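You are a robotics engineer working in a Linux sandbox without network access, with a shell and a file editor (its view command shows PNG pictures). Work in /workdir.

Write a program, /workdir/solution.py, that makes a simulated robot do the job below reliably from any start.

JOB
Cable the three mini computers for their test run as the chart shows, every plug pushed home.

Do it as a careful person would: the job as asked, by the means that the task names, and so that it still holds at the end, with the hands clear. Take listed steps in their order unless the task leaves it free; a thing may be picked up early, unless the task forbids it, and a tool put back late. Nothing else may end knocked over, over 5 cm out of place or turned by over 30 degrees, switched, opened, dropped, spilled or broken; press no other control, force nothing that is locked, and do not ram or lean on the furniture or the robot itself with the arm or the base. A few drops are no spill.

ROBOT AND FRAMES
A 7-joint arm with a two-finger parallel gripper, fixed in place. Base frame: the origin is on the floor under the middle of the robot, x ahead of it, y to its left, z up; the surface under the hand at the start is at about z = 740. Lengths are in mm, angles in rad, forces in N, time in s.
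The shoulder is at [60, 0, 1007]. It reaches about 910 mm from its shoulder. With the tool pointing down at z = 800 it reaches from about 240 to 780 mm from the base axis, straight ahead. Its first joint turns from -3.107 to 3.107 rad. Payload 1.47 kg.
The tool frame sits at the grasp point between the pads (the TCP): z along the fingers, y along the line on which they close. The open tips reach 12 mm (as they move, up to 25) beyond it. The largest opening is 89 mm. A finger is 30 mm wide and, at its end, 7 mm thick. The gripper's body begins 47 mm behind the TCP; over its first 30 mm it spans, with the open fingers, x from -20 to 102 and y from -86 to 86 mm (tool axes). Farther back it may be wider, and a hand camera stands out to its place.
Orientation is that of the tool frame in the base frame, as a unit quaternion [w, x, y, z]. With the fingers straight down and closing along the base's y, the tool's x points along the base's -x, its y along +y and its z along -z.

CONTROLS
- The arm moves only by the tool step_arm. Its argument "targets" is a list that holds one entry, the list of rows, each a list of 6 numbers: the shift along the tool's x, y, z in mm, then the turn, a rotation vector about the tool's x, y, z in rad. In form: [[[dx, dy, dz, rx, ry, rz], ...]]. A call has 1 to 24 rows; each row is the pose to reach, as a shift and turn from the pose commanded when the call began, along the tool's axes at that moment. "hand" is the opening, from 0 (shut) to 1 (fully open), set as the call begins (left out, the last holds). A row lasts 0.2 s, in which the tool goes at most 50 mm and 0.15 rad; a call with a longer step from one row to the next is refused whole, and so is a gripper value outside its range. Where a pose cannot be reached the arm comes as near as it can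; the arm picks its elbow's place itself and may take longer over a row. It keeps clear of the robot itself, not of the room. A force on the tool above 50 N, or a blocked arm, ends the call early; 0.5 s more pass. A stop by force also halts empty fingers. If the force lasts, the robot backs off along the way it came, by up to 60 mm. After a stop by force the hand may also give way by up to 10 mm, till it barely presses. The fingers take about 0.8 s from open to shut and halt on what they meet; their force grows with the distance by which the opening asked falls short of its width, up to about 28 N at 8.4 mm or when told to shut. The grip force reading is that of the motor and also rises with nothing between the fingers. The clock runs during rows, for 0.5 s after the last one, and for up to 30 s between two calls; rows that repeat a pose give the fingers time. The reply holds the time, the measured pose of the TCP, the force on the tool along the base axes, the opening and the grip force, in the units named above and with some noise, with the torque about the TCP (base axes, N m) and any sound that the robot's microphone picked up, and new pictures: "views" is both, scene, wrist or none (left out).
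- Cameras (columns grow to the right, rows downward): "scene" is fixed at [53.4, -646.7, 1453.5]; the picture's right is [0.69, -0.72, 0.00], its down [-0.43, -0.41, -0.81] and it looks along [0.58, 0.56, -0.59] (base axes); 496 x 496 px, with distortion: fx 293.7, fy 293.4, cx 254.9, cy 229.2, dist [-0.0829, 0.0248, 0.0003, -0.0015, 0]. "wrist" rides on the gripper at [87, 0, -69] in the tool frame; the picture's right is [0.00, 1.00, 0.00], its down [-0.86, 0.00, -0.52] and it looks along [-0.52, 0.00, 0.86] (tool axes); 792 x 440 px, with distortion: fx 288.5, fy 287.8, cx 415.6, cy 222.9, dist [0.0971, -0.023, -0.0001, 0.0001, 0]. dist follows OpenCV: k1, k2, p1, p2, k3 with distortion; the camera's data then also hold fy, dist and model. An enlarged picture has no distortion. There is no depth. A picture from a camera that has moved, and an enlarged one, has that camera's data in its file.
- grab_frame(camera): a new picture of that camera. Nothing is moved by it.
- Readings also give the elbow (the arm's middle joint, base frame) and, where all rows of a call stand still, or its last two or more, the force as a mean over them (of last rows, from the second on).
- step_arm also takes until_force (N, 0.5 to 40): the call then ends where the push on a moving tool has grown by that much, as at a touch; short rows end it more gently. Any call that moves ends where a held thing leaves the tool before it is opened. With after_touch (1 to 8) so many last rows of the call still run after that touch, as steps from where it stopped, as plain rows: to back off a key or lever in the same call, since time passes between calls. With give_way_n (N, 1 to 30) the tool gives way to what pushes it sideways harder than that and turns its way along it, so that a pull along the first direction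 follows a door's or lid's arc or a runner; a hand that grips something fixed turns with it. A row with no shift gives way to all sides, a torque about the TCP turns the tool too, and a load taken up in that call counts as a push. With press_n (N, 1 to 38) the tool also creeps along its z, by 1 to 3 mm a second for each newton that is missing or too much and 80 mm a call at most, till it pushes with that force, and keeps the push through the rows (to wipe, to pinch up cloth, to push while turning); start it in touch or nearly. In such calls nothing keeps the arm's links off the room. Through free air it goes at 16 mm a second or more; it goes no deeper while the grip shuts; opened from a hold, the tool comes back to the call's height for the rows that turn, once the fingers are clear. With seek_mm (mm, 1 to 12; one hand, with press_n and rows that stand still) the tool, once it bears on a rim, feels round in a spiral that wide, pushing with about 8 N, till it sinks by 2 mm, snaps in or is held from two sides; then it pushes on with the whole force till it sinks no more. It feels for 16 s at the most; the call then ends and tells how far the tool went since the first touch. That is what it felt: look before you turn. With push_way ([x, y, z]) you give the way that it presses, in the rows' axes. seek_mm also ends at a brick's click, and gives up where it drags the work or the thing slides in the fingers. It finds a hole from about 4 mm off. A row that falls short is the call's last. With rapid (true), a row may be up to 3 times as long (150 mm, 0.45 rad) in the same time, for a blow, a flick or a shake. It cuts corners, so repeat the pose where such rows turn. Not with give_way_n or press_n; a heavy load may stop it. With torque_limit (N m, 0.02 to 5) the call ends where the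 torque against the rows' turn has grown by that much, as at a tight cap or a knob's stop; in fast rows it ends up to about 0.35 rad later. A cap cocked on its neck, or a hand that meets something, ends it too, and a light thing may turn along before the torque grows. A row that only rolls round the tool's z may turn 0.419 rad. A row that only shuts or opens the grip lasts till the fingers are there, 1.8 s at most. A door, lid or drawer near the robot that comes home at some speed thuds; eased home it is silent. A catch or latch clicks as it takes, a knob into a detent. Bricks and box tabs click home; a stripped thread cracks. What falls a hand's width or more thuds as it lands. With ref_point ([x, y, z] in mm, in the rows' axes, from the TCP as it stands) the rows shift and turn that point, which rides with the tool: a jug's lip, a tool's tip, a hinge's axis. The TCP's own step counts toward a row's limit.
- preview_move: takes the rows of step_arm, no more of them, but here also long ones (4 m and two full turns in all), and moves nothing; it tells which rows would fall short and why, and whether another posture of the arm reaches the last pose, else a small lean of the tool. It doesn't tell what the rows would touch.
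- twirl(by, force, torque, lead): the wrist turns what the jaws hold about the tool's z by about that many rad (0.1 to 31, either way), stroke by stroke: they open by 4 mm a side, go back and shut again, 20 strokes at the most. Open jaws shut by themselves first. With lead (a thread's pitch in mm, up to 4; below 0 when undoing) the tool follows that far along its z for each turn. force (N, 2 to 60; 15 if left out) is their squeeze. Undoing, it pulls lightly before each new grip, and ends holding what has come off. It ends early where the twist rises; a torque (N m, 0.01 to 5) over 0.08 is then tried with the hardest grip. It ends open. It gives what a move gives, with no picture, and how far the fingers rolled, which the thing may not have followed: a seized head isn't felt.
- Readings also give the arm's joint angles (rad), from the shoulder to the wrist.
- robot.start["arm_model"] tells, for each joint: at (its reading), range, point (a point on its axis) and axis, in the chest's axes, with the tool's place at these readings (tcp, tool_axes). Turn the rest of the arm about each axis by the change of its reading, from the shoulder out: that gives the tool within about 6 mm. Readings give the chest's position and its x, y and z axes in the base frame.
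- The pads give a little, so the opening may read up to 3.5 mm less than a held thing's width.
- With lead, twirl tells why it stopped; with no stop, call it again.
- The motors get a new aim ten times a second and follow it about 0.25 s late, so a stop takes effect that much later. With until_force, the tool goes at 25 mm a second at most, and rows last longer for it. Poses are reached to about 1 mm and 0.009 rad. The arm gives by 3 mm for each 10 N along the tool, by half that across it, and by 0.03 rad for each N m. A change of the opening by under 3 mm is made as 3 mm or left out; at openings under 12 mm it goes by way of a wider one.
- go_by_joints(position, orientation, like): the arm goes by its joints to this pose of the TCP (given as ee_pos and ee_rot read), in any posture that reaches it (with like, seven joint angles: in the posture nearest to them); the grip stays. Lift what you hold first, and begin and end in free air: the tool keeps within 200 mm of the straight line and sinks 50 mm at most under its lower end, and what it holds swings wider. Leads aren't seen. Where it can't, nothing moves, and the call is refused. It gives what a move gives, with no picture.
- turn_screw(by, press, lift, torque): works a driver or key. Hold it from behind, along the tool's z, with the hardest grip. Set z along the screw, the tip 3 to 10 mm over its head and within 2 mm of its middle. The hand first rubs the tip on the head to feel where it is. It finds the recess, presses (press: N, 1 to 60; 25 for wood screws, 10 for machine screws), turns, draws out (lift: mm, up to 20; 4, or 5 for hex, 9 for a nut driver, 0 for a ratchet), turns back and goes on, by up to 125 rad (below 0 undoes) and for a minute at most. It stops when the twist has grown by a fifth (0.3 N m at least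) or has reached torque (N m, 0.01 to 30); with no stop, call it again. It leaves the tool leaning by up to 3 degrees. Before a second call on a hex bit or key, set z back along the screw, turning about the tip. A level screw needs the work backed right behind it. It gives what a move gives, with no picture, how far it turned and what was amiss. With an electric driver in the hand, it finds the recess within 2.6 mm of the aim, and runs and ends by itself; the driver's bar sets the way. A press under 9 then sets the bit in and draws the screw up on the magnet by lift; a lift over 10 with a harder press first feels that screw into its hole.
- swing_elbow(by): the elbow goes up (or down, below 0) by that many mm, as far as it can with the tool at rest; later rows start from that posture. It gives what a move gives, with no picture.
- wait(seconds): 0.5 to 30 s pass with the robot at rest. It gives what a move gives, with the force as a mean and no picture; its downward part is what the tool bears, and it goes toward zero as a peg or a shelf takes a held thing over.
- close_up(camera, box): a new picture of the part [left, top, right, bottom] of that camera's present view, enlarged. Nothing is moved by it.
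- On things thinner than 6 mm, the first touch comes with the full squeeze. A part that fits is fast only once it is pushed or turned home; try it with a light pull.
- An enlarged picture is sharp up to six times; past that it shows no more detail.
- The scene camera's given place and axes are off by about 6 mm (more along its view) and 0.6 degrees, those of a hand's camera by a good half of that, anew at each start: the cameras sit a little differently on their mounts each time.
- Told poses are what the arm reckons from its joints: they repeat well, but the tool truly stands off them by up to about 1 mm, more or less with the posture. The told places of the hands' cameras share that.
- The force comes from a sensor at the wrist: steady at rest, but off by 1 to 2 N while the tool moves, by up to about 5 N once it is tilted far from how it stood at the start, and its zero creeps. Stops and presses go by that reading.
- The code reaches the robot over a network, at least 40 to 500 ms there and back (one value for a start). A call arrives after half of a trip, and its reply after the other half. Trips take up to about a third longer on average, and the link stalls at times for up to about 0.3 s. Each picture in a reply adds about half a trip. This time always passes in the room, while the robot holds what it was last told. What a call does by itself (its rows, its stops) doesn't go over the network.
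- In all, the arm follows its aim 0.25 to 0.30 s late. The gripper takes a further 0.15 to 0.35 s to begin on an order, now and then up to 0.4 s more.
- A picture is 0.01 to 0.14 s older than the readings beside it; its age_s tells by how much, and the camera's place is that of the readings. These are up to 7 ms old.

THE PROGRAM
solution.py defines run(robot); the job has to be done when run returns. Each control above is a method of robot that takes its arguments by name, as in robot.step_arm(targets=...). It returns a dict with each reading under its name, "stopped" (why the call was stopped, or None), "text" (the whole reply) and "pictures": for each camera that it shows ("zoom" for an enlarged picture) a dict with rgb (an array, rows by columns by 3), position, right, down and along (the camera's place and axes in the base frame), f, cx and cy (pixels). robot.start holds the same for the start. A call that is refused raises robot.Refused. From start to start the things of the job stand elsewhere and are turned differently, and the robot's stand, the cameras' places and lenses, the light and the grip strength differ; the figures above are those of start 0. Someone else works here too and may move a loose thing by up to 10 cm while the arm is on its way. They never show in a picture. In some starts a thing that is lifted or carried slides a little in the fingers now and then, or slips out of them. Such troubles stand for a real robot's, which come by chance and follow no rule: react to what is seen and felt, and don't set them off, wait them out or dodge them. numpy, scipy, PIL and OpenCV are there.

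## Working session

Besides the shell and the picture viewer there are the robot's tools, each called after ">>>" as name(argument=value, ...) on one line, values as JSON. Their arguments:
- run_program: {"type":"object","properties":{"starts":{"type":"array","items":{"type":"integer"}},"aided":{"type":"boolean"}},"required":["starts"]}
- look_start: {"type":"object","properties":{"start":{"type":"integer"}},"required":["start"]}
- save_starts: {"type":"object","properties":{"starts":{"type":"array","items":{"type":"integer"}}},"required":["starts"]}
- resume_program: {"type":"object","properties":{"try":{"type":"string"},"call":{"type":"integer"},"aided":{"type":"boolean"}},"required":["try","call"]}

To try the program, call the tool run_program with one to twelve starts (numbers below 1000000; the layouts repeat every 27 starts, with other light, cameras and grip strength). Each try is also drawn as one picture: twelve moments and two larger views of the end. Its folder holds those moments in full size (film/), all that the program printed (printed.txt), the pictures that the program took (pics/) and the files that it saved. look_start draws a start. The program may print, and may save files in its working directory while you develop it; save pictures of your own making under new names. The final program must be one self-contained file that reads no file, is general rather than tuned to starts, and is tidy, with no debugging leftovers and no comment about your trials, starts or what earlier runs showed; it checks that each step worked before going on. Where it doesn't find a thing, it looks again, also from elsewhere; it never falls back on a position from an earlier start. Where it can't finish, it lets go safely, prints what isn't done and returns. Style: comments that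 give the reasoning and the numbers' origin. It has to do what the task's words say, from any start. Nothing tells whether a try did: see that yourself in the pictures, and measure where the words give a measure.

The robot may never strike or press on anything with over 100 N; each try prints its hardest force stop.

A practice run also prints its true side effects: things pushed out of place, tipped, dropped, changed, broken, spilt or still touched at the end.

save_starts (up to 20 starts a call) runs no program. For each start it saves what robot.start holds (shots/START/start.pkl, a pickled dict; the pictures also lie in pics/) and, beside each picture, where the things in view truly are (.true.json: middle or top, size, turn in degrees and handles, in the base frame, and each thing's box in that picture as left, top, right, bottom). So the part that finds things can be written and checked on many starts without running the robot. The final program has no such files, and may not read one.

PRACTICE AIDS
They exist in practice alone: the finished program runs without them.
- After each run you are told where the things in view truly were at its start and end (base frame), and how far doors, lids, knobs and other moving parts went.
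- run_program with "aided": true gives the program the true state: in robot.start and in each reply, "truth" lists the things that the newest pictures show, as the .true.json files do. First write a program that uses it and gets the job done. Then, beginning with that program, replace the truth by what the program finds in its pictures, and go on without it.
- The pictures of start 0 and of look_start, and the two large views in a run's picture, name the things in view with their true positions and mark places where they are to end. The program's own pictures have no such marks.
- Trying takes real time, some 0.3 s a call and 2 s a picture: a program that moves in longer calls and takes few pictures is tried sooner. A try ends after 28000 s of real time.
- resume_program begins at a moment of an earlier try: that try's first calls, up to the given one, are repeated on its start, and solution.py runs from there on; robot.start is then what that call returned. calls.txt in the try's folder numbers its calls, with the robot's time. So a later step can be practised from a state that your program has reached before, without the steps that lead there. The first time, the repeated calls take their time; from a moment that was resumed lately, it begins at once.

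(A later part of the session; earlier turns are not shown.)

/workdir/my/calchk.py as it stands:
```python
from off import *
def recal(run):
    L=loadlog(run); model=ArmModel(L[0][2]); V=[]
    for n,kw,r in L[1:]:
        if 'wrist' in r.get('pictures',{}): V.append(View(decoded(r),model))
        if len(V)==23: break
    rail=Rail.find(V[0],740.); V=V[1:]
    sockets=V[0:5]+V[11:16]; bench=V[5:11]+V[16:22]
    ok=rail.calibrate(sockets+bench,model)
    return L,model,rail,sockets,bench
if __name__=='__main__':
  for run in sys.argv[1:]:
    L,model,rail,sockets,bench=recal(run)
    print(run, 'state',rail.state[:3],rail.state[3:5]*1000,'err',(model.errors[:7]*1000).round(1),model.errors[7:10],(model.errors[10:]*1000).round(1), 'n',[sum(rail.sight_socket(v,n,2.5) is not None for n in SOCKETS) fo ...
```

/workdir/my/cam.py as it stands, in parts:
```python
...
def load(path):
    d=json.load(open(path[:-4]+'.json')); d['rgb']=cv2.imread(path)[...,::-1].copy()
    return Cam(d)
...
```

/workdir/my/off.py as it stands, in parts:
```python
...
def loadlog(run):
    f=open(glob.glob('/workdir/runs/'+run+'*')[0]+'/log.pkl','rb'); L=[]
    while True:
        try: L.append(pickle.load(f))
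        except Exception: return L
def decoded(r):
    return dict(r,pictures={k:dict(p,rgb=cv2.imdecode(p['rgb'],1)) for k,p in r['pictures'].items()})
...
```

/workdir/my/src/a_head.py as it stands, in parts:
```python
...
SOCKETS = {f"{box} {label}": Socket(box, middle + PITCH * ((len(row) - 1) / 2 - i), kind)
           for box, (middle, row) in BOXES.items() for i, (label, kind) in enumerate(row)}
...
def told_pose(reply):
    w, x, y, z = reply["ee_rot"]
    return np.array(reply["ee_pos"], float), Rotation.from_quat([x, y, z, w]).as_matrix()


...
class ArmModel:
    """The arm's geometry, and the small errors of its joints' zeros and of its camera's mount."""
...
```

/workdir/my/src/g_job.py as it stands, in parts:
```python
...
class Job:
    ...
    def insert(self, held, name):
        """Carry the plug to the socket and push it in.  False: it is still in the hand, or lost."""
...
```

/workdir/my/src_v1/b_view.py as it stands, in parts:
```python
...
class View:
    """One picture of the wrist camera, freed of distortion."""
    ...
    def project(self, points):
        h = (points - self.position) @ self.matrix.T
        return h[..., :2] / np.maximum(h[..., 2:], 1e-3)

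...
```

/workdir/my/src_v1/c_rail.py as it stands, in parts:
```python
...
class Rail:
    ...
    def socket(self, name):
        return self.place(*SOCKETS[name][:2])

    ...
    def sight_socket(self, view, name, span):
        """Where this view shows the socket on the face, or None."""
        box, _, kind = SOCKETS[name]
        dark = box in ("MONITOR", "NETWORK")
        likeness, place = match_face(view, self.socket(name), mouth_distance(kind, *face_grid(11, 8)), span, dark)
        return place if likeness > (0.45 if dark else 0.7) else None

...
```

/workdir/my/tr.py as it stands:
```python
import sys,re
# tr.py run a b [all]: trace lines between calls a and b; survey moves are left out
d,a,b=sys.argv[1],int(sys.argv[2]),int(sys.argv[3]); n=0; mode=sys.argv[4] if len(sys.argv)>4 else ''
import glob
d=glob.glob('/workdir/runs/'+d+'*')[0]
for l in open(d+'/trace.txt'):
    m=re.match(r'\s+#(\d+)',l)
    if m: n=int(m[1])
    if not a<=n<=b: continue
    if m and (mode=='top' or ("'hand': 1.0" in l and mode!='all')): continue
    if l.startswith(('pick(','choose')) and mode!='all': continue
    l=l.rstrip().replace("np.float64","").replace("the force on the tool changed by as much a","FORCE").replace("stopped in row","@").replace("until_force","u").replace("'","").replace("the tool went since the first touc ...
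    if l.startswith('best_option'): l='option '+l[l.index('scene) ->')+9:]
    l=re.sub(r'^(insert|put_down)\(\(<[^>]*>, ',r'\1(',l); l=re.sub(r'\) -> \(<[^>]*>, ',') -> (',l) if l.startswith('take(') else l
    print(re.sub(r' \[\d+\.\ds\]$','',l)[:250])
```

```bash
cd /workdir/my; python3 - <<'E'
import json,glob,pickle,numpy as np
for s in (33,38,28,0):
    f=sorted(glob.glob(f'/workdir/shots/{s}/pics/*.true.json')) or sorted(glob.glob(f'/workdir/shots/{s}/*.true.json'))
    d=json.load(open(f[0])); d=d if isinstance(d,list) else d.get('things',d)
    print(s,[ (q['name'][:14],q.get('centre') or q.get('top')) for q in d][:20])
    st=pickle.load(open(f'/workdir/shots/{s}/start.pkl','rb')); print(st['chest position'],st['chest axes'])
E
for s in $(seq 0 39); do python3 - <<E
import pickle
st=pickle.load(open('/workdir/shots/$s/start.pkl','rb')); print($s,st['chest position'],st['chest axes'][2], st['chest axes'][0])
E
done | head -40
```

```text
33 [('yellow video l', [433.0, 404.0, 743.0]), ('yellow video p', [562.0, 398.0, 746.0]), ('yellow video p', [553.0, 357.0, 746.0]), ('red network le', [360.0, 262.0, 743.0]), ('red network pl', [481.0, 263.0, 746.0]), ('red network pl', [474.0, 221.0, 746.0]), ('green network ', [430.0, 145.0, 743.0]), ('green network ', [551.0, 151.0, 746.0]), ('green network ', [546.0, 110.0, 746.0]), ('blue network l', [382.0, 26.0, 743.0]), ('blue network p', [495.0, 70.0, 746.0]), ('blue network p', [503.0, 29.0, 746.0]), ('black power le', [384.0, -70.0, 743.0]), ('black power pl', [510.0, -49.0, 746.0]), ('black power pl', [493.0, -95.0, 746.0]), ('black power le', [364.0, -128.0, 744.0])]
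[0.1, -0.1, 1007.1] [[1.0, 0.0004, 0.0], [-0.0004, 1.0, 0.0], [0.0, 0.0, 1.0]]
38 [('yellow video l', [389.0, 256.0, 743.0]), ('yellow video p', [516.0, 229.0, 746.0]), ('yellow video p', [500.0, 190.0, 746.0]), ('red network le', [464.0, 153.0, 743.0]), ('red network pl', [584.0, 169.0, 746.0]), ('red network pl', [582.0, 127.0, 746.0]), ('green network ', [407.0, 40.0, 743.0]), ('green network ', [528.0, 35.0, 746.0]), ('green network ', [519.0, -6.0, 746.0]), ('blue network l', [412.0, -105.0, 743.0]), ('blue network p', [532.0, -99.0, 746.0]), ('blue network p', [527.0, -140.0, 746.0]), ('black power le', [490.0, -157.0, 743.0]), ('black power pl', [609.0, -152.0, 746.0]), ('black power pl', [585.0, -186.0, 746.0]), ('black power le', [444.0, -230.0, 745.0])]
[0.0, -0.2, 1007.1] [[1.0, 0.0004, 0.0], [-0.0004, 1.0, 0.0], [0.0, 0.0, 1.0]]
28 [('yellow video l', [421.0, 409.0, 743.0]), ('yellow video p', [541.0, 455.0, 746.0]), ('yellow video p', [550.0, 414.0, 746.0]), ('red network le', [460.0, 283.0, 743.0]), ('red network pl', [581.0, 276.0, 746.0]), ('red network pl', [571.0, 235.0, 746.0]), ('green network ', [348.0, 158.0, 744.0]), ('green network ', [465.0, 185.0, 746.0]), ('green network ', [469.0, 146.0, 747.0]), ('blue network l', [408.0, 126.0, 744.0]), ('blue network p', [523.0, 87.0, 746.0]), ('blue network p', [500.0, 51.0, 746.0]), ('black power le', [424.0, -3.0, 743.0]), ('black power pl', [544.0, -6.0, 746.0]), ('black power pl', [535.0, -47.0, 746.0]), ('black power le', [429.0, -134.0, 743.0])]
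[-0.1, 0.0, 1007.0] [[1.0, 0.0, 0.0], [0.0, 1.0, 0.0], [0.0, 0.0, 1.0]]
0 [('yellow video l', [443.0, 257.0, 743.0]), ('yellow video p', [572.0, 260.0, 746.0]), ('yellow video p', [567.0, 218.0, 746.0]), ('red network le', [457.0, 114.0, 743.0]), ('red network pl', [570.0, 158.0, 746.0]), ('red network pl', [578.0, 117.0, 746.0]), ('green network ', [483.0, 14.0, 743.0]), ('green network ', [604.0, 23.0, 746.0]), ('green network ', [600.0, -19.0, 746.0]), ('blue network l', [409.0, -110.0, 743.0]), ('blue network p', [526.0, -78.0, 746.0]), ('blue network p', [529.0, -120.0, 746.0]), ('black power le', [493.0, -159.0, 743.0]), ('black power pl', [614.0, -152.0, 746.0]), ('black power pl', [604.0, -193.0, 746.0]), ('black power le', [497.0, -261.0, 743.0])]
[0.1, 0.2, 1007.0] [[1.0, 0.0004, 0.0], [-0.0004, 1.0, 0.0], [0.0, 0.0, 1.0]]
0 [0.1, 0.2, 1007.0] [0.0, 0.0, 1.0] [1.0, 0.0004, 0.0]
1 [0.0, 0.1, 1007.2] [0.0, 0.0, 1.0] [1.0, 0.0004, 0.0]
2 [0.1, 0.0, 1007.0] [0.0, 0.0, 1.0] [1.0, 0.0004, 0.0]
3 [0.0, 0.1, 1007.0] [0.0, 0.0, 1.0] [1.0, 0.0004, 0.0]
4 [-0.0, -0.1, 1007.1] [0.0, 0.0, 1.0] [1.0, 0.0004, 0.0]
5 [0.1, -0.0, 1007.0] [0.0, 0.0, 1.0] [1.0, 0.0004, 0.0]
6 [0.0, 0.0, 1007.0] [0.0, 0.0, 1.0] [1.0, 0.0004, 0.0]
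7 [0.1, -0.0, 1007.1] [0.0, 0.0, 1.0] [1.0, 0.0, 0.0]
8 [0.0, 0.3, 1006.8] [0.0, 0.0, 1.0] [1.0, 0.0004, 0.0]
9 [0.2, 0.1, 1006.9] [0.0, 0.0, 1.0] [1.0, 0.0004, 0.0]
10 [-0.1, -0.1, 1007.0] [0.0, 0.0, 1.0] [1.0, 0.0004, 0.0]
11 [-0.0, 0.0, 1007.1] [0.0, 0.0, 1.0] [1.0, 0.0004, 0.0]
12 [-0.1, 0.0, 1007.2] [0.0, 0.0, 1.0] [1.0, 0.0004, 0.0]
13 [-0.0, -0.1, 1007.0] [0.0, 0.0, 1.0] [1.0, 0.0004, 0.0]
14 [-0.2, 0.1, 1007.1] [0.0, 0.0, 1.0] [1.0, 0.0004, 0.0]
15 [0.0, 0.1, 1006.9] [0.0, 0.0, 1.0] [1.0, 0.0004, 0.0]
16 [-0.2, -0.1, 1006.9] [0.0, 0.0, 1.0] [1.0, 0.0, 0.0]
17 [-0.0, -0.0, 1006.9] [0.0, 0.0, 1.0] [1.0, 0.0004, 0.0]
18 [0.0, -0.1, 1007.1] [0.0, 0.0, 1.0] [1.0, 0.0, 0.0]
19 [-0.0, -0.3, 1006.9] [0.0, 0.0, 1.0] [1.0, 0.0004, 0.0]
20 [-0.0, -0.1, 1007.0] [0.0, 0.0, 1.0] [1.0, 0.0004, 0.0]
21 [0.1, 0.1, 1006.9] [0.0, 0.0, 1.0] [1.0, 0.0004, 0.0]
22 [0.0, 0.1, 1006.9] [0.0, 0.0, 1.0] [1.0, 0.0, 0.0]
23 [0.0, -0.0, 1006.9] [0.0, 0.0, 1.0] [1.0, 0.0004, 0.0]
24 [-0.0, -0.2, 1007.1] [0.0, 0.0, 1.0] [1.0, 0.0, 0.0]
25 [-0.1, -0.1, 1006.9] [0.0, 0.0, 1.0] [1.0, 0.0004, 0.0]
26 [-0.0, 0.1, 1006.9] [0.0, 0.0, 1.0] [1.0, 0.0004, 0.0]
27 [-0.1, -0.1, 1007.0] [0.0, 0.0, 1.0] [1.0, 0.0004, 0.0]
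28 [-0.1, 0.0, 1007.0] [0.0, 0.0, 1.0] [1.0, 0.0, 0.0]
29 [-0.2, 0.1, 1007.0] [0.0, 0.0, 1.0] [1.0, 0.0, 0.0]
30 [-0.0, 0.1, 1006.8] [0.0, 0.0, 1.0] [1.0, 0.0004, 0.0]
31 [-0.0, -0.1, 1007.0] [0.0, 0.0, 1.0] [1.0, 0.0004, 0.0]
32 [-0.1, 0.1, 1006.9] [0.0, 0.0, 1.0] [1.0, 0.0, 0.0]
33 [0.1, -0.1, 1007.1] [0.0, 0.0, 1.0] [1.0, 0.0004, 0.0]
34 [-0.1, 0.1, 1007.2] [0.0, 0.0, 1.0] [1.0, 0.0004, 0.0]
35 [0.0, -0.0, 1007.1] [0.0, 0.0, 1.0] [1.0, 0.0004, 0.0]
36 [-0.1, -0.1, 1007.0] [0.0, 0.0, 1.0] [1.0, 0.0004, 0.0]
37 [-0.2, -0.1, 1007.1] [0.0, 0.0, 1.0] [1.0, 0.0004, 0.0]
38 [0.0, -0.2, 1007.1] [0.0, 0.0, 1.0] [1.0, 0.0004, 0.0]
39 [0.2, -0.1, 1006.9] [0.0, 0.0, 1.0] [1.0, 0.0, 0.0]
```

```bash
cd /workdir/my; cat > calchk2.py <<'E'
from calchk import *
for run in sys.argv[1:]:
    L,model,rail,sockets,bench=recal(run); print(run, rail.state[5:])
    for v in sockets+bench:
        r=[]
        for n in SOCKETS:
            p=rail.sight_socket(v,n,2.5)
            if p is not None: r.append(np.r_[v.project(p)-v.project(rail.socket(n)),(p-rail.socket(n))[1:]])
        if r: r=np.array(r); print(v.position.round(), len(r), 'mean',r.mean(0),'sd',r.std(0))
E
python3 calchk2.py 011_start33 011_start29 011_start38
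```

```text
011_start33 [-1.43 -0.6   0.05  0.23  0.59  0.24]
[ 443. -119.  917.] 11 mean [ 0.43 -0.07  0.35 -0.06] sd [0.25 0.04 0.21 0.04]
[ 510. -223.  953.] 6 mean [-0.53  0.11 -0.46  0.45] sd [0.25 0.07 0.38 0.21]
[ 528. -119.  991.] 5 mean [0.13 0.29 0.04 0.51] sd [0.14 0.13 0.18 0.23]
[ 477. -199.  937.] 7 mean [ 0.13 -0.75  0.13 -0.66] sd [0.12 0.94 0.31 0.9 ]
[477. -39. 936.] 8 mean [-0.22  0.02 -0.16  0.05] sd [0.29 0.08 0.2  0.07]
[443. 210. 915.] 10 mean [0.29 0.52 0.28 0.49] sd [0.27 0.11 0.15 0.1 ]
[511. 313. 952.] 6 mean [0.08 0.02 0.14 0.12] sd [0.19 0.24 0.11 0.27]
[528. 209. 992.] 6 mean [-0.28 -0.65 -0.33 -1.15] sd [0.32 0.18 0.24 0.31]
[477. 130. 937.] 8 mean [-0.47  0.14 -0.4   0.1 ] sd [0.47 0.28 0.22 0.35]
[477. 291. 936.] 7 mean [-0.13 -0.43 -0.19 -0.41] sd [0.3  0.22 0.14 0.11]
[ 502. -345.  968.] 2 mean [-1.66 -1.   -0.7  -1.2 ] sd [0.3  0.13 0.35 0.16]
[ 503. -199.  967.] 4 mean [-0.09  0.03 -0.18  0.03] sd [0.25 0.23 0.3  0.28]
[502. -54. 968.] 5 mean [0.43 0.19 0.06 0.19] sd [0.22 0.43 0.2  0.53]
[503. 375. 969.] 3 mean [0.55 0.22 0.44 0.27] sd [0.29 0.16 0.23 0.19]
[503. 231. 968.] 5 mean [-0.16 -0.24 -0.07 -0.29] sd [0.28 0.1  0.18 0.12]
[502.  85. 969.] 6 mean [0.08 0.24 0.01 0.29] sd [0.54 0.12 0.46 0.12]
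011_start29 [-0.12 -0.2   0.08  0.13  0.21 -0.09]
[441. 106. 915.] 10 mean [-0.14 -0.17 -0.14 -0.16] sd [0.14 0.1  0.14 0.1 ]
[507. 205. 950.] 6 mean [-0.26 -0.27 -0.13 -0.42] sd [0.16 0.11 0.1  0.1 ]
[526. 104. 989.] 6 mean [-0.23  0.42 -0.19  0.72] sd [0.13 0.08 0.13 0.13]
[474.  26. 935.] 8 mean [0.25 0.1  0.07 0.18] sd [0.07 0.26 0.05 0.27]
[475. 184. 935.] 7 mean [0.53 0.26 0.44 0.17] sd [0.29 0.06 0.05 0.07]
[ 441. -226.  915.] 10 mean [-0.08  0.55 -0.06  0.53] sd [0.12 0.11 0.22 0.11]
[ 506. -326.  949.] 6 mean [-0.14 -0.28 -0.1  -0.19] sd [0.22 0.15 0.13 0.06]
[ 525. -225.  988.] 5 mean [0.11 0.11 0.09 0.19] sd [0.16 0.03 0.1  0.06]
[ 474. -304.  935.] 8 mean [ 0.12 -0.06  0.18 -0.06] sd [0.13 0.15 0.2  0.14]
[ 474. -146.  934.] 8 mean [ 0.05 -0.26 -0.07 -0.3 ] sd [0.2  0.1  0.06 0.17]
[498. 270. 964.] 3 mean [-0.07  0.02 -0.04  0.02] sd [0.13 0.07 0.09 0.08]
[498. 126. 965.] 6 mean [-0.48 -0.01 -0.37 -0.01] sd [0.06 0.12 0.05 0.14]
[498. -20. 963.] 7 mean [ 0.17 -0.27  0.23 -0.25] sd [0.38 0.13 0.29 0.11]
[ 463. -451.  964.] 2 mean [ 0.24 -0.55  0.49 -0.61] sd [0.11 0.05 0.04 0.05]
[ 499. -305.  964.] 4 mean [-0.12 -0.12 -0.07 -0.13] sd [0.17 0.03 0.1  0.04]
[ 498. -161.  965.] 6 mean [0.58 0.37 0.39 0.41] sd [0.57 0.07 0.46 0.08]
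011_start38 [ 0.16 -0.09  0.05 -0.01 -0.   -0.1 ]
[ 493. -227.  917.] 10 mean [0.16 0.18 0.12 0.17] sd [0.09 0.04 0.09 0.04]
[ 561. -330.  952.] 6 mean [-0.05 -0.22 -0.09 -0.18] sd [0.08 0.06 0.07 0.04]
[ 579. -226.  993.] 5 mean [-0.05 -0.2  -0.01 -0.36] sd [0.06 0.08 0.06 0.14]
[ 528. -307.  937.] 8 mean [-0.36  0.26 -0.36  0.19] sd [0.06 0.07 0.17 0.06]
[ 528. -146.  935.] 8 mean [-0.17  0.17 -0.06  0.2 ] sd [0.14 0.05 0.11 0.05]
[493. 104. 915.] 10 mean [-0.01 -0.01 -0.   -0.01] sd [0.15 0.07 0.13 0.07]
[562. 208. 952.] 6 mean [-0.05 -0.13  0.03 -0.14] sd [0.16 0.14 0.13 0.14]
[579. 103. 992.] 6 mean [-0.   -0.1  -0.01 -0.18] sd [0.16 0.09 0.13 0.16]
[528.  24. 936.] 8 mean [ 0.11 -0.26  0.14 -0.23] sd [0.11 0.06 0.12 0.05]
[528. 185. 936.] 7 mean [-0.04 -0.03 -0.07 -0.03] sd [0.1  0.1  0.13 0.1 ]
[ 483. -451.  970.] 2 mean [0.33 0.05 0.29 0.06] sd [0.13 0.04 0.11 0.04]
[ 552. -306.  970.] 3 mean [0.39 0.05 0.29 0.06] sd [0.11 0.04 0.08 0.05]
[ 552. -161.  969.] 5 mean [ 0.23 -0.98  0.11 -1.18] sd [0.26 0.05 0.37 0.06]
[553. 269. 970.] 3 mean [-0.02  0.19  0.06  0.24] sd [0.13 0.06 0.14 0.07]
[554. 125. 969.] 5 mean [-0.07  0.9  -0.28  1.08] sd [0.29 0.13 0.37 0.16]
[553. -20. 969.] 5 mean [0.14 0.03 0.11 0.08] sd [0.2  0.01 0.16 0.06]
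```

```bash
cd /workdir/my; cat > calchk3.py <<'E'
from off import *
for run in sys.argv[1:]:
    L=loadlog(run); print(run); k=0
    for i,(n,kw,r) in enumerate(L[1:32],1):
        if 'wrist' in r.get('pictures',{}):
            p0,t0=told_pose(L[i-1][2]); p1,t1=told_pose(r); last=np.array(kw['targets'][0][-1])
            way=np.r_[(p1-p0)@t0,Rotation.from_matrix(t0.T@t1).as_rotvec()]
            print(i,len(kw['targets'][0]),'dt %.2f'%(r['clock']-L[i-1][2]['clock']),'age',r['pictures']['wrist'].get('age_s'),'miss',(way-last)[:3].round(1),((way-last)[3:]*1000).round(0),'move',last[:3].round(),last[3:].round(2))
E
python3 calchk3.py 011_start33 011_start38 | cut -c1-170; python3 - <<'E'
import sys; sys.path.insert(0,'/workdir/my')
from off import *
L=loadlog('011_start33'); print(L[8][2]['text']); print({k:v for k,v in L[8][2]['pictures']['wrist'].items() if k!='rgb'})
E
```

```text
011_start33
4 6 dt 1.90 age 0.124 miss [-0.5  0.8 -0.3] [2. 7. 4.] move [-0. 81. -0.] [ 0.  -0.6  0. ]
5 7 dt 2.50 age 0.139 miss [ 0.2 -0.1  0.2] [-3. -1.  1.] move [ -87. -122.  182.] [-0.   0.1 -0. ]
6 7 dt 2.30 age 0.12 miss [-1.4  0.  -0.5] [2. 1. 1.] move [-39. -36.   5.] [-0.27  0.19 -0.65]
7 7 dt 2.30 age 0.121 miss [0.8 1.1 0.7] [-2. -2. -3.] move [-44.  11.   3.] [0.1  0.29 0.69]
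8 5 dt 1.90 age 0.11 miss [-0.3  0.1 -0.5] [ 4. -1.  0.] move [ 36. -53.  21.] [-0.4  -0.3  -0.06]
9 8 dt 3.60 age 0.128 miss [-0.5  0.4 -0.5] [ 0. -7. -0.] move [-0. 97. 41.] [0.8 0.  0. ]
10 8 dt 2.60 age 0.14 miss [ 1.2 -0.2  1.4] [ 1.  6. -4.] move [  17. -249.  125.] [-0.39  0.55 -0.11]
11 6 dt 2.00 age 0.13 miss [ 0.1  1.4 -0.2] [-3. -3.  1.] move [198. -59.  51.] [-0. -0.  0.]
12 5 dt 1.90 age 0.129 miss [ 0.1 -0.3 -0.4] [ 1. -1.  0.] move [ -0. 144.   0.] [0. 0. 0.]
13 6 dt 2.10 age 0.129 miss [-0.7 -0.1  0.7] [-2.  1. -0.] move [-199.   60.  -50.] [0. 0. 0.]
14 5 dt 1.90 age 0.129 miss [0.2 0.1 0.2] [-2. -3.  2.] move [  1. 152.   0.] [ 0.03 -0.   -0.1 ]
15 6 dt 2.10 age 0.119 miss [-0.2 -1.  -0.5] [ 1.  6. -3.] move [204. -46.  51.] [-0.02  0.    0.1 ]
19 7 dt 2.10 age 0.123 miss [-0.4  0.2  1.7] [ 4. -1. -6.] move [-174.  127.  103.] [ 0.  -0.5 -0. ]
20 7 dt 2.50 age 0.139 miss [ 0.1 -0.6 -0.7] [2. 3. 2.] move [-39.  36.   5.] [0.27 0.19 0.65]
21 7 dt 2.30 age 0.116 miss [-0.6 -0.4 -0.2] [-3. -3. -1.] move [-45. -10.   2.] [-0.11  0.29 -0.69]
22 5 dt 2.00 age 0.119 miss [0.2 0.2 0.2] [ 3. -0.  4.] move [ 36. -52.  21.] [-0.4  -0.3  -0.06]
23 8 dt 2.60 age 0.129 miss [ 0.1  0.4 -0.7] [ 4. -5. -1.] move [ 0. 98. 41.] [ 0.8 -0.  -0. ]
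24 7 dt 2.40 age 0.124 miss [-0.4  0.5 -0.4] [-7.  5. -3.] move [ 16. 110. -27.] [-0.39  0.55 -0.11]
25 6 dt 2.10 age 0.137 miss [ 0.4 -0.5 -0. ] [-2. -3. -1.] move [199. -60.  51.] [ 0. -0.  0.]
26 5 dt 1.90 age 0.113 miss [ 0.4  0.5 -0.3] [2. 1. 1.] move [   0. -145.   -0.] [0. 0. 0.]
27 6 dt 2.10 age 0.136 miss [-0.5 -0.2  1.1] [4. 2. 2.] move [-199.   60.  -51.] [ 0. -0.  0.]
28 5 dt 2.00 age 0.119 miss [ 0.3 -0.1 -1. ] [-1. -3. -3.] move [  -0. -149.    0.] [-0.02 -0.    0.05]
29 6 dt 2.40 age 0.108 miss [-0.3  0.5  0. ] [-1. -0.  0.] move [195. -76.  50.] [-0.02  0.    0.08]
30 9 dt 8.90 age 0.141 miss [ 0.2 -0.1  0.9] [3. 2. 1.] move [-120.  304.  -32.] [ 0.03 -0.   -0.13]
31 5 dt 1.90 age 0.13 miss [ 0.  -0.2 -0.9] [-1. -3.  1.] move [136.  70.  12.] [-0. -0. -0.]
011_start38
4 6 dt 2.00 age 0.03 miss [ 0.3 -0.7  0.9] [-2.  1. -0.] move [ 0. 80.  0.] [-0.  -0.6  0. ]
5 9 dt 2.80 age 0.027 miss [ 0.1 -1.2 -1. ] [ 2. -2.  4.] move [-130. -226.  211.] [ 0.   0.1 -0. ]
6 7 dt 2.40 age 0.05 miss [-0.4  1.4  0.4] [ 2. -1. -2.] move [-39. -35.   6.] [-0.27  0.19 -0.65]
7 7 dt 2.50 age 0.033 miss [0.6 0.1 0.1] [-3.  6.  1.] move [-44.  10.   2.] [0.1  0.29 0.69]
8 5 dt 2.00 age 0.027 miss [-0.3 -0.5 -0.5] [ 1. -6.  1.] move [ 36. -53.  21.] [-0.4  -0.3  -0.06]
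9 8 dt 2.60 age 0.044 miss [0.5 0.6 1.1] [-4. -5. -5.] move [ 0. 98. 41.] [ 0.8  0.  -0. ]
10 8 dt 2.80 age 0.03 miss [ 0.1 -1.1 -1.6] [2. 6. 2.] move [  54. -264.   90.] [-0.4   0.25 -0.05]
11 5 dt 2.20 age 0.024 miss [ 0.8 -0.  -0.1] [ 2. -0.  3.] move [160. -60.  17.] [ 0.   0.3 -0. ]
12 5 dt 1.90 age 0.025 miss [-0.5 -0.2  0.1] [-1.  0. -2.] move [ -0. 145.   0.] [-0. -0. -0.]
13 6 dt 2.40 age 0.052 miss [0.9 0.4 0. ] [-2.  0.  2.] move [-199.   60.  -51.] [ 0. -0.  0.]
14 5 dt 2.00 age 0.039 miss [ 0.5 -0.2  0.6] [1. 2. 1.] move [ -0. 145.   0.] [ 0. -0. -0.]
15 6 dt 2.30 age 0.046 miss [-0.5 -0.7  0.3] [ 1. -5. -9.] move [198. -60.  51.] [ 0. -0. -0.]
19 7 dt 2.40 age 0.039 miss [0.3 0.6 1.2] [-4. -1.  0.] move [-226.   24.  102.] [-0.  -0.5  0. ]
20 7 dt 2.40 age 0.049 miss [-0.4 -0.1 -0.9] [ 1.  1. -1.] move [-39.  36.   5.] [0.28 0.19 0.65]
21 7 dt 2.30 age 0.053 miss [-1.  -0.5  0.2] [-3. -4.  1.] move [-45. -11.   2.] [-0.1   0.29 -0.69]
22 5 dt 2.00 age 0.03 miss [ 0.4 -0.   0.5] [4. 5. 1.] move [ 36. -52.  21.] [-0.4  -0.29 -0.06]
23 8 dt 2.70 age 0.02 miss [-0.4  1.   0.1] [-2. -1.  0.] move [-0. 98. 41.] [ 0.8 -0.   0. ]
24 7 dt 2.40 age 0.043 miss [ 0.2 -0.8 -0.3] [ 1. -1.  2.] move [ 16. 110. -27.] [-0.39  0.54 -0.11]
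25 6 dt 2.20 age 0.04 miss [-0.5 -0.6  0.6] [-0. -3.  3.] move [198. -60.  51.] [ 0.  0. -0.]
26 5 dt 2.00 age 0.027 miss [-0.7 -0.3 -0.4] [-6.  2. -3.] move [  -0. -148.   -0.] [-0.01  0.    0.05]
27 6 dt 2.10 age 0.041 miss [-0.3  1.3  0.9] [10.  4. -1.] move [-195.   73.  -50.] [ 0.01 -0.   -0.04]
28 5 dt 2.20 age 0.032 miss [0.3 0.1 0.3] [-2. -2. -0.] move [   2. -161.    1.] [-0.06 -0.    0.22]
29 6 dt 2.80 age 0.021 miss [ 0.1 -0.3  0. ] [2. 1. 0.] move [ 181. -116.   46.] [-0.04  0.    0.15]
clock: 14.6
ee_pos: [580.8, -174.5, 901.8]
ee_rot: [0.147, -0.03, 0.969, 0.195]
force: [0.0, 0.1, -0.2]
torque: [-0.02, 0.01, 0.01]
opening: 88.8
finger_force: 0.0
joint angles: [-0.466, 0.295, -0.024, 1.92, 0.621, 0.958, 2.218]
elbow: [180.1, -62.1, 1272.1]
joints allow a turn about the tool's z of: [0.873, -6.283]
chest position: [0.1, -0.1, 1007.1]
chest axes: [[1.0, -0.0001, 0.0], [0.0001, 1.0, 0.0], [0.0, 0.0, 1.0]]
{'position': array([ 478.7, -200.2,  936.2]), 'right': array([-0.11,  0.92,  0.37]), 'down': array([ 0.68, -0.2 ,  0.71]), 'along': array([ 0.73,  0.33, -0.6 ]), 'f': 288.5, 'cx': 415.6, 'cy': 222.9, 'fy': 287.8, 'dist': array([ 0.1 , -0.02, -0.  ,  0.  ,  0.  ]), 'model': 'radial', 'age_s': 0.11}
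```

```bash
cd /workdir/my; cat > t.py <<'E'
from off import *
for run in sys.argv[1:]:
    L=loadlog(run); print(run); k=0
    for i in range(2,len(L)-1):
        n,kw,r=L[i]; n2,kw2,r2=L[i+1]
        if n=='step_arm' and n2=='step_arm' and 'wrist' in r.get('pictures',{}) and not np.any(kw2['targets']):
            p0,t0=told_pose(L[i-1][2]); p1,t1=told_pose(r); p2,t2=told_pose(r2); T=np.array(kw['targets'][0]); 
            d=np.r_[(p2-p1)@t0,Rotation.from_matrix(t1.T@t2).as_rotvec()*1000]; v=T[-2]-(T[-3] if len(T)>2 else 0)
            print(i,'drift',d.round(1),'lastrow',v[:3].round(),v[3:].round(2),'dj',(np.array(r2['joint angles'])-r['joint angles']).round(3))
E
python3 t.py 011_start33 011_start38 | cut -c1-190
```

```text
011_start33
36 drift [-0.7  0.1 -0.7  0.   0.   0. ] lastrow [ 3. 39. 12.] [-0.   -0.11  0.06] dj [ 0.  0.  0. -0.  0.  0. -0.]
61 drift [ 0.2  0.2 -0.4 -0.1  0.  -2.7] lastrow [ -3. -13.   3.] [-0.01 -0.03  0.11] dj [ 0.  0.  0. -0.  0.  0.  0.]
85 drift [-0.  -0.2 -0.   0.   0.   0. ] lastrow [ 7. 38. 13.] [ 0.   -0.11 -0.  ] dj [0. 0. 0. 0. 0. 0. 0.]
112 drift [ 0.   0.2 -0.  -7.1 -1.6 -1.6] lastrow [ 1. -9.  5.] [-0.01 -0.04  0.11] dj [ 0.   -0.    0.    0.01 -0.   -0.01  0.  ]
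136 drift [ 0.4 -0.1 -0.2 -1.2 -8.2  2. ] lastrow [12. 23. 10.] [ 0.01 -0.07 -0.1 ] dj [-0.02  0.01  0.01  0.01 -0.01 -0.    0.01]
161 drift [ 0.   0.2 -0.1  0.   0.   0. ] lastrow [-1. -9.  3.] [-0.01 -0.03  0.11] dj [ 0.  0.  0.  0.  0.  0. -0.]
189 drift [ 0.3  1.  -1.   0.   0.   0. ] lastrow [-7. 30.  6.] [-0.   -0.11  0.06] dj [ 0.  0.  0. -0.  0.  0.  0.]
221 drift [ 0.3  0.1  0.1 -0.   1.9  0. ] lastrow [  1. -13.   5.] [-0.   -0.11 -0.  ] dj [ 0.  0.  0.  0.  0.  0. -0.]
260 drift [ 0.1 -0.4  0.2  0.   0.   0. ] lastrow [-11.  38.  11.] [ 0.    0.   -0.13] dj [ 0. -0.  0.  0.  0.  0.  0.]
281 drift [ 0.1  0.1  0.   1.  -1.7  2.6] lastrow [-12.  40.  13.] [-0.   -0.01 -0.09] dj [0. 0. 0. 0. 0. 0. 0.]
300 drift [-0.4 -0.  -0.2  0.   0.   0. ] lastrow [ 2. -3.  7.] [ 0.01 -0.08 -0.09] dj [ 0.  0.  0. -0.  0.  0.  0.]
337 drift [ 0.2 -0.2  0.4 -0.1 -0.   2.8] lastrow [-12.  41.  11.] [ 0.    0.01 -0.09] dj [ 0.  0.  0.  0.  0. -0.  0.]
355 drift [-0.1  0.2  0.2  0.8 -1.9  1.9] lastrow [  7. -13.   6.] [ 0.01 -0.05 -0.12] dj [ 0.  0.  0.  0. -0. -0.  0.]
374 drift [0.1 0.  0.1 0.  0.  0. ] lastrow [-20.  -4.  37.] [-0.   -0.06 -0.01] dj [ 0. -0.  0.  0.  0. -0.  0.]
403 drift [ 0.2  0.4 -0.5  0.   0.   0. ] lastrow [-31. -19.  16.] [-0.   -0.01  0.  ] dj [ 0. -0.  0.  0.  0.  0.  0.]
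432 drift [-0.1 -0.1  0.1 -1.7 -0.8  2.7] lastrow [ 1. 10.  5.] [ 0.01 -0.04 -0.11] dj [ 0.  0.  0. -0.  0.  0.  0.]
459 drift [-0.  -0.   0.1  0.   0.   0. ] lastrow [  5. -22.   8.] [-0.01 -0.06  0.09] dj [-0.  0.  0.  0. -0.  0.  0.]
486 drift [ 0.1 -0.3  0.   0.1  0.1  2.5] lastrow [-14.  20.   2.] [ 0.01 -0.05 -0.11] dj [0. 0. 0. 0. 0. 0. 0.]
513 drift [-0.2  0.4  0.3  1.2 -3.9 -0.6] lastrow [ -0. -20.   6.] [ 0.01 -0.05 -0.1 ] dj [-0.   -0.    0.    0.    0.   -0.01 -0.  ]
540 drift [ 0.  -0.4  0.  -1.6 -0.9  2.8] lastrow [-1. 21.  4.] [ 0.01 -0.03 -0.11] dj [ 0.  0.  0. -0.  0.  0.  0.]
557 drift [ 0.1  0.1 -0.1 -1.6 -1.   2.8] lastrow [  1. -11.   4.] [ 0.01 -0.03 -0.11] dj [ 0.  0. -0.  0. -0.  0.  0.]
584 drift [-0.4  0.1 -0.2  1.8  2.1 -2.1] lastrow [13.  1. 14.] [ 0.   -0.11 -0.05] dj [ 0.  0.  0. -0.  0.  0. -0.]
600 drift [-0.2  0.3  0.  -0.2  2.   2.3] lastrow [  4. -20.   9.] [ 0.01 -0.08 -0.08] dj [ 0.  0.  0. -0.  0.  0.  0.]
640 drift [ 0.  -0.5  0.   0.1 -0.   1.6] lastrow [-13.  38.  13.] [-0.   -0.01 -0.13] dj [-0. -0.  0.  0.  0.  0.  0.]
659 drift [ 0.   0.1  0.  -0.7  1.9  0. ] lastrow [-1. -1.  3.] [ 0.01 -0.05 -0.11] dj [ 0.  0. -0. -0.  0.  0.  0.]
678 drift [ 0.1  0.3  0.1 -0.1  2.   0. ] lastrow [  3. -39.   9.] [ 0.   -0.08 -0.03] dj [ 0.  0.  0. -0.  0.  0.  0.]
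695 drift [-0.1 -0.3 -0.2  0.   0.   0. ] lastrow [-10.  40.  15.] [-0.   -0.01 -0.1 ] dj [ 0. -0.  0.  0.  0.  0.  0.]
011_start38
39 drift [-0.4 -0.2 -0.  -0.2 -0.  -6. ] lastrow [ 8. 41. 14.] [ 0.   -0.11 -0.02] dj [-0.    0.    0.   -0.    0.    0.   -0.01]
63 drift [-0.1  0.3  0.1 -0.1 -0.  -1.9] lastrow [ -4. -22.   6.] [-0.01 -0.07  0.09] dj [ 0.  0.  0. -0.  0.  0.  0.]
84 drift [1.1 0.4 0.4 0.  0.  0. ] lastrow [13. 32. 12.] [ 0.   -0.08 -0.03] dj [ 0. -0.  0.  0. -0. -0.  0.]
107 drift [ 0.1 -0.   0.3 -0.1  0.  -2.8] lastrow [-2. -9.  3.] [-0.01 -0.03  0.12] dj [ 0.  0.  0.  0.  0.  0. -0.]
130 drift [ 0.2  0.2  0.1  0.4  2.  -0. ] lastrow [ 5. 34. 10.] [-0.01 -0.08  0.1 ] dj [0. 0. 0. 0. 0. 0. 0.]
157 drift [-0.1  0.  -0.   0.   0.   0. ] lastrow [-0. -6.  4.] [-0.01 -0.03  0.12] dj [ 0.  0.  0. -0.  0.  0. -0.]
192 drift [-0.1 -0.5  0.  -2.1  0.6 -2.3] lastrow [-1. 18. 11.] [ 0.01 -0.02  0.11] dj [ 0.  0.  0. -0.  0.  0. -0.]
214 drift [-0.  -0.3  0.2  0.   0.   0. ] lastrow [ -4. -13.   5.] [-0.   -0.1   0.05] dj [ 0.  0.  0. -0.  0.  0.  0.]
239 drift [-0.4 -0.5  0.8  0.6  1.9 -0. ] lastrow [ 2. 15.  6.] [-0.01 -0.05  0.1 ] dj [-0.  0.  0. -0.  0.  0.  0.]
264 drift [0.8 0.8 0.2 0.  0.  0. ] lastrow [  0. -39.  11.] [ 0.   -0.11 -0.06] dj [ 0. -0.  0.  0.  0. -0.  0.]
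286 drift [0.  0.1 0.  0.  0.  0. ] lastrow [ 5. 25. 13.] [-0.   -0.11  0.04] dj [0. 0. 0. 0. 0. 0. 0.]
307 drift [-0.  -0.4  0.8 -1.  -2.7  0. ] lastrow [ -1. -15.   5.] [ 0.01 -0.05 -0.11] dj [-0.  0.  0.  0.  0. -0. -0.]
331 drift [-0.1 -1.3 -0.1  1.9  0.6 -0.1] lastrow [0. 6. 6.] [ 0.01 -0.05 -0.1 ] dj [-0.  0.  0. -0. -0.  0.  0.]
345 drift [ 0.1  0.2  0.   1.9  0.6 -0.1] lastrow [  1. -23.   6.] [ 0.01 -0.05 -0.1 ] dj [0. 0. 0. 0. 0. 0. 0.]
376 drift [-0.2 -0.5 -0.   1.3  2.5 -0. ] lastrow [ 3. 26.  6.] [ 0.01 -0.05 -0.11] dj [-0.  0.  0. -0.  0.  0.  0.]
```

```bash
cd /workdir/my; cat > t.py <<'E'
from off import *
for run in ('008_start0','009_start0','010_start0','010_start24'):
    try: L=loadlog(run)
    except Exception as e: print(run,e); continue
    print(run,[(i,round(r['opening'])) for i,(n,kw,r) in enumerate(L) if 'wrist' in r.get('pictures',{}) and r.get('opening',99)<40])
E
python3 t.py; python3 tr.py 011_start29 130 146 all | cut -c1-200 | sed 's/stops so.*//'; python3 tr.py 011_start29 338 356 all | cut -c1-200| sed 's/stops so.*//'
```

```text
008_start0 [(47, 15), (68, 15), (93, 15), (119, 15), (147, 21), (177, 21), (202, 12), (231, 15), (258, 15), (295, 12), (324, 12), (684, 12), (711, 12)]
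009_start0 [Errno 2] No such file or directory: '/workdir/runs/009_start0/log.pkl'
010_start0 []
010_start24 []
#130 289s go_b {} [380.0, -80.3, 999.8] F [0.2, 0.1, 0.3] op 88.8 j -0.15 2.939
#131 291s {hand: 1.0} [568.5, -131.4, 846.4] F [0.6, -0.9, 0.5] op 88.8 j -0.161 2.819
#132 293s {hand: (0.28)} [568.6, -131.4, 846.6] F [0.3, -0.4, 0.3] op 25.2 j -0.159 2.82
#133 296s {u: 5.0} [567.3, -132.5, 783.8] F [0.3, -0.5, 0.6] op 25.2 j -0.225 2.665
#134 298s {u: 4} [571.2, -132.2, 768.1] F [0.7, -0.7, 0.5] op 25.2 j -0.229 2.653
#135 299s {hand: 0.0} [571.3, -132.2, 768.1] F [0.5, -0.6, 0.4] op 14.8 j -0.229 2.655
take(<blue [ 583.3 -133.1  748.1] y0 p10 r1 s0.59 >, <grasp c0.2 b6 (5, 5) t0.08  e[0. 0.]>) -> ([-6.7 -0.  22.7], 0.08)
#136 303s {u: 5.0} [570.3, -132.6, 845.5] F [0.4, -0.9, 0.7] op 14.8 j -0.178 2.721
pick((0.52, <blue [ 583.3 -133.1  748.1] y0 p10 r1 s0.59 >, BLUE NET, 1, <grasp c0.2 b6 (5, 5) t0.08  e[0. 0.]>, True), scene) -> (<blue [ 583.3 -133.1  748.1] y0 p10 r1 s0.59 >, [-6.7 -0.  22.7], 0.0
#137 306s {u: 5.0} [583.2, -184.1, 848.4] F [0.2, -0.1, 0.2] op 14.8 j -0.208 2.721
#138 308s {u: 5.0} [591.3, -183.3, 811.1] F [0.1, -0.8, 0.4] op 14.8 j -0.209 2.707
#139 310s {} [594.7, -183.4, 810.1] F [-6.2, 0.8, 1.5] op 14.8 j -0.208 2.71
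#140 312s {press_n: 14} [594.9, -183.5, 810.3] F [-15.3, 3.2, 6.4] op 14.8 j -0.208 2.712
#141 313s {} [594.6, -183.5, 809.9] F [-3.5, 0.4, 1.2] op 14.8 j -0.206 2.709
#142 314s {} [594.5, -183.6, 810.0] F [-2.8, 0.1, 0.3] op 14.8 j -0.209 2.704
#143 320s {press_n: 16, seek_mm: 6} [600.2, -183.4, 815.3] F [-0.4, 0.1, -0.8] op 14.8 j -0.201 2.705  @ 9: it sank and bears again, or is held from t went: [5.5, 0.0, 5.0]
#144 322s {press_n: 22} [600.7, -183.6, 815.5] F [-22.5, 4.8, 10.7] op 15.2 j -0.202 2.707
#145 325s {press_n: 30} [601.0, -183.5, 815.4] F [-30.0, 4.6, 9.7] op 15.2 j -0.199 2.712
#146 327s {press_n: 38} [612.7, -183.6, 812.6] F [-36.2, 2.9, 5.6] op 15.2 j -0.192 2.728   heard: snap
#338 785s {u: 5.0} [568.1, -191.1, 786.0] F [0.8, -5.0, 0.1] op 20.7 j 0.08 1.827
#339 786s {u: 5.0} [567.9, -188.6, 785.2] F [-0.1, -3.6, 0.2] op 21.1 j 0.082 1.826
#340 787s {u: 4} [572.4, -187.0, 771.8] F [-1.5, -1.9, 2.1] op 21.1 j 0.063 1.801
#341 789s {hand: 0.0} [571.4, -184.5, 770.2] F [-2.8, 0.6, 0.5] op 11.8 j 0.061 1.794
#342 790s {u: 5.0} [570.8, -184.0, 774.1] F [-2.1, 0.5, -0.9] op 11.8 j 0.07 1.806
#343 791s {u: 5.0} [571.3, -210.3, 775.6] F [0.2, -0.8, -0.5] op 11.8 j 0.019 1.77
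take(<black [ 596.1 -179.8  748. ] y19 p-8 r3 s0.71 >, <grasp c3.9 b21 (5, 5) t0.40  e[ -0. -24.]>) -> ([-18.6  -0.   28.1], 0.40)
#344 795s {u: 5.0} [572.2, -210.9, 853.5] F [0.5, -0.8, -0.3] op 11.8 j 0.099 1.925
pick((4.28, <black [ 596.1 -179.8  748. ] y19 p-8 r3 s0.71 >, GREEN 12V, 1, <grasp c3.9 b21 (5, 5) t0.40  e[ -0. -24.]>, True), scene) -> (<black [ 596.1 -179.8  748. ] y19 p-8 r3 s0.71 >, [-18.6  -0.
#345 799s {u: 5.0} [568.4, -129.1, 845.8] F [0.2, -1.5, 0.3] op 11.8 j 0.328 2.3
#346 801s {u: 5.0} [575.8, -128.7, 807.6] F [0.1, -1.2, 0.1] op 11.8 j 0.239 2.149
#347 803s {} [579.8, -128.8, 806.6] F [-3.3, 0.0, 0.7] op 11.8 j 0.234 2.149
#348 805s {press_n: 14} [583.4, -128.5, 805.7] F [-13.4, 1.2, 3.7] op 11.8 j 0.232 2.159
#349 808s {press_n: 22} [585.0, -128.7, 804.5] F [-21.0, 0.2, 4.0] op 11.8 j 0.244 2.189
#350 810s {press_n: 30} [587.2, -128.8, 803.7] F [-29.6, 1.3, 4.4] op 11.8 j 0.251 2.21
#351 813s {press_n: 38} [590.5, -128.7, 802.5] F [-38.0, 2.4, 6.5] op 11.8 j 0.255 2.227
#352 815s {press_n: 38} [590.8, -128.6, 802.5] F [-38.3, 1.5, 5.2] op 11.8 j 0.26 2.238
#353 816s {} [598.5, -128.1, 803.9] F [-27.6, -0.4, 1.7] op 11.8 j 0.262 2.248   heard: snap
#354 818s {} [598.3, -128.0, 803.6] F [-9.1, -2.3, -6.4] op 11.8 j 0.257 2.231
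push_home([ 1. -0. -0.], [ 0.1 -1.2  0.1], 11) -> True
insert([-18.6  -0.   28.1], 0.40), GREEN 12V) -> True
#355 819s {hand: 0.22} [598.4, -128.0, 803.7] F [0.3, -1.3, 0.2] op 20.0 j 0.257 2.231
#356 822s {u: 5.0} [598.2, -126.4, 852.3] F [0.3, -1.1, 0.3] op 20.0 j 0.344 2.351
```

```bash
cd /workdir/my; cat > t.py <<'E'
from off import *
L=loadlog('008_start0'); model=ArmModel(L[0][2]); ims=[]
for i in (47,68,147,177,202,231,295,324):
    v=View(decoded(L[i][2]),model); u=v.project(v.tcp+v.tool@np.array([0,0,20.])).astype(int)
    im=cv2.resize(v.rgb[u[1]-60:u[1]+60,u[0]-45:u[0]+45,::-1],None,fx=4,fy=4,interpolation=cv2.INTER_CUBIC); cv2.putText(im,'%d t%.2f'%(i,np.arcsin(v.tool[0,2])),(4,16),0,0.5,(0,0,255),1); ims.append(im)
cv2.imwrite('a.png',np.vstack([np.hstack(ims[:4]),np.hstack(ims[4:])]))
E
python3 t.py
```

```text
(no output)
```

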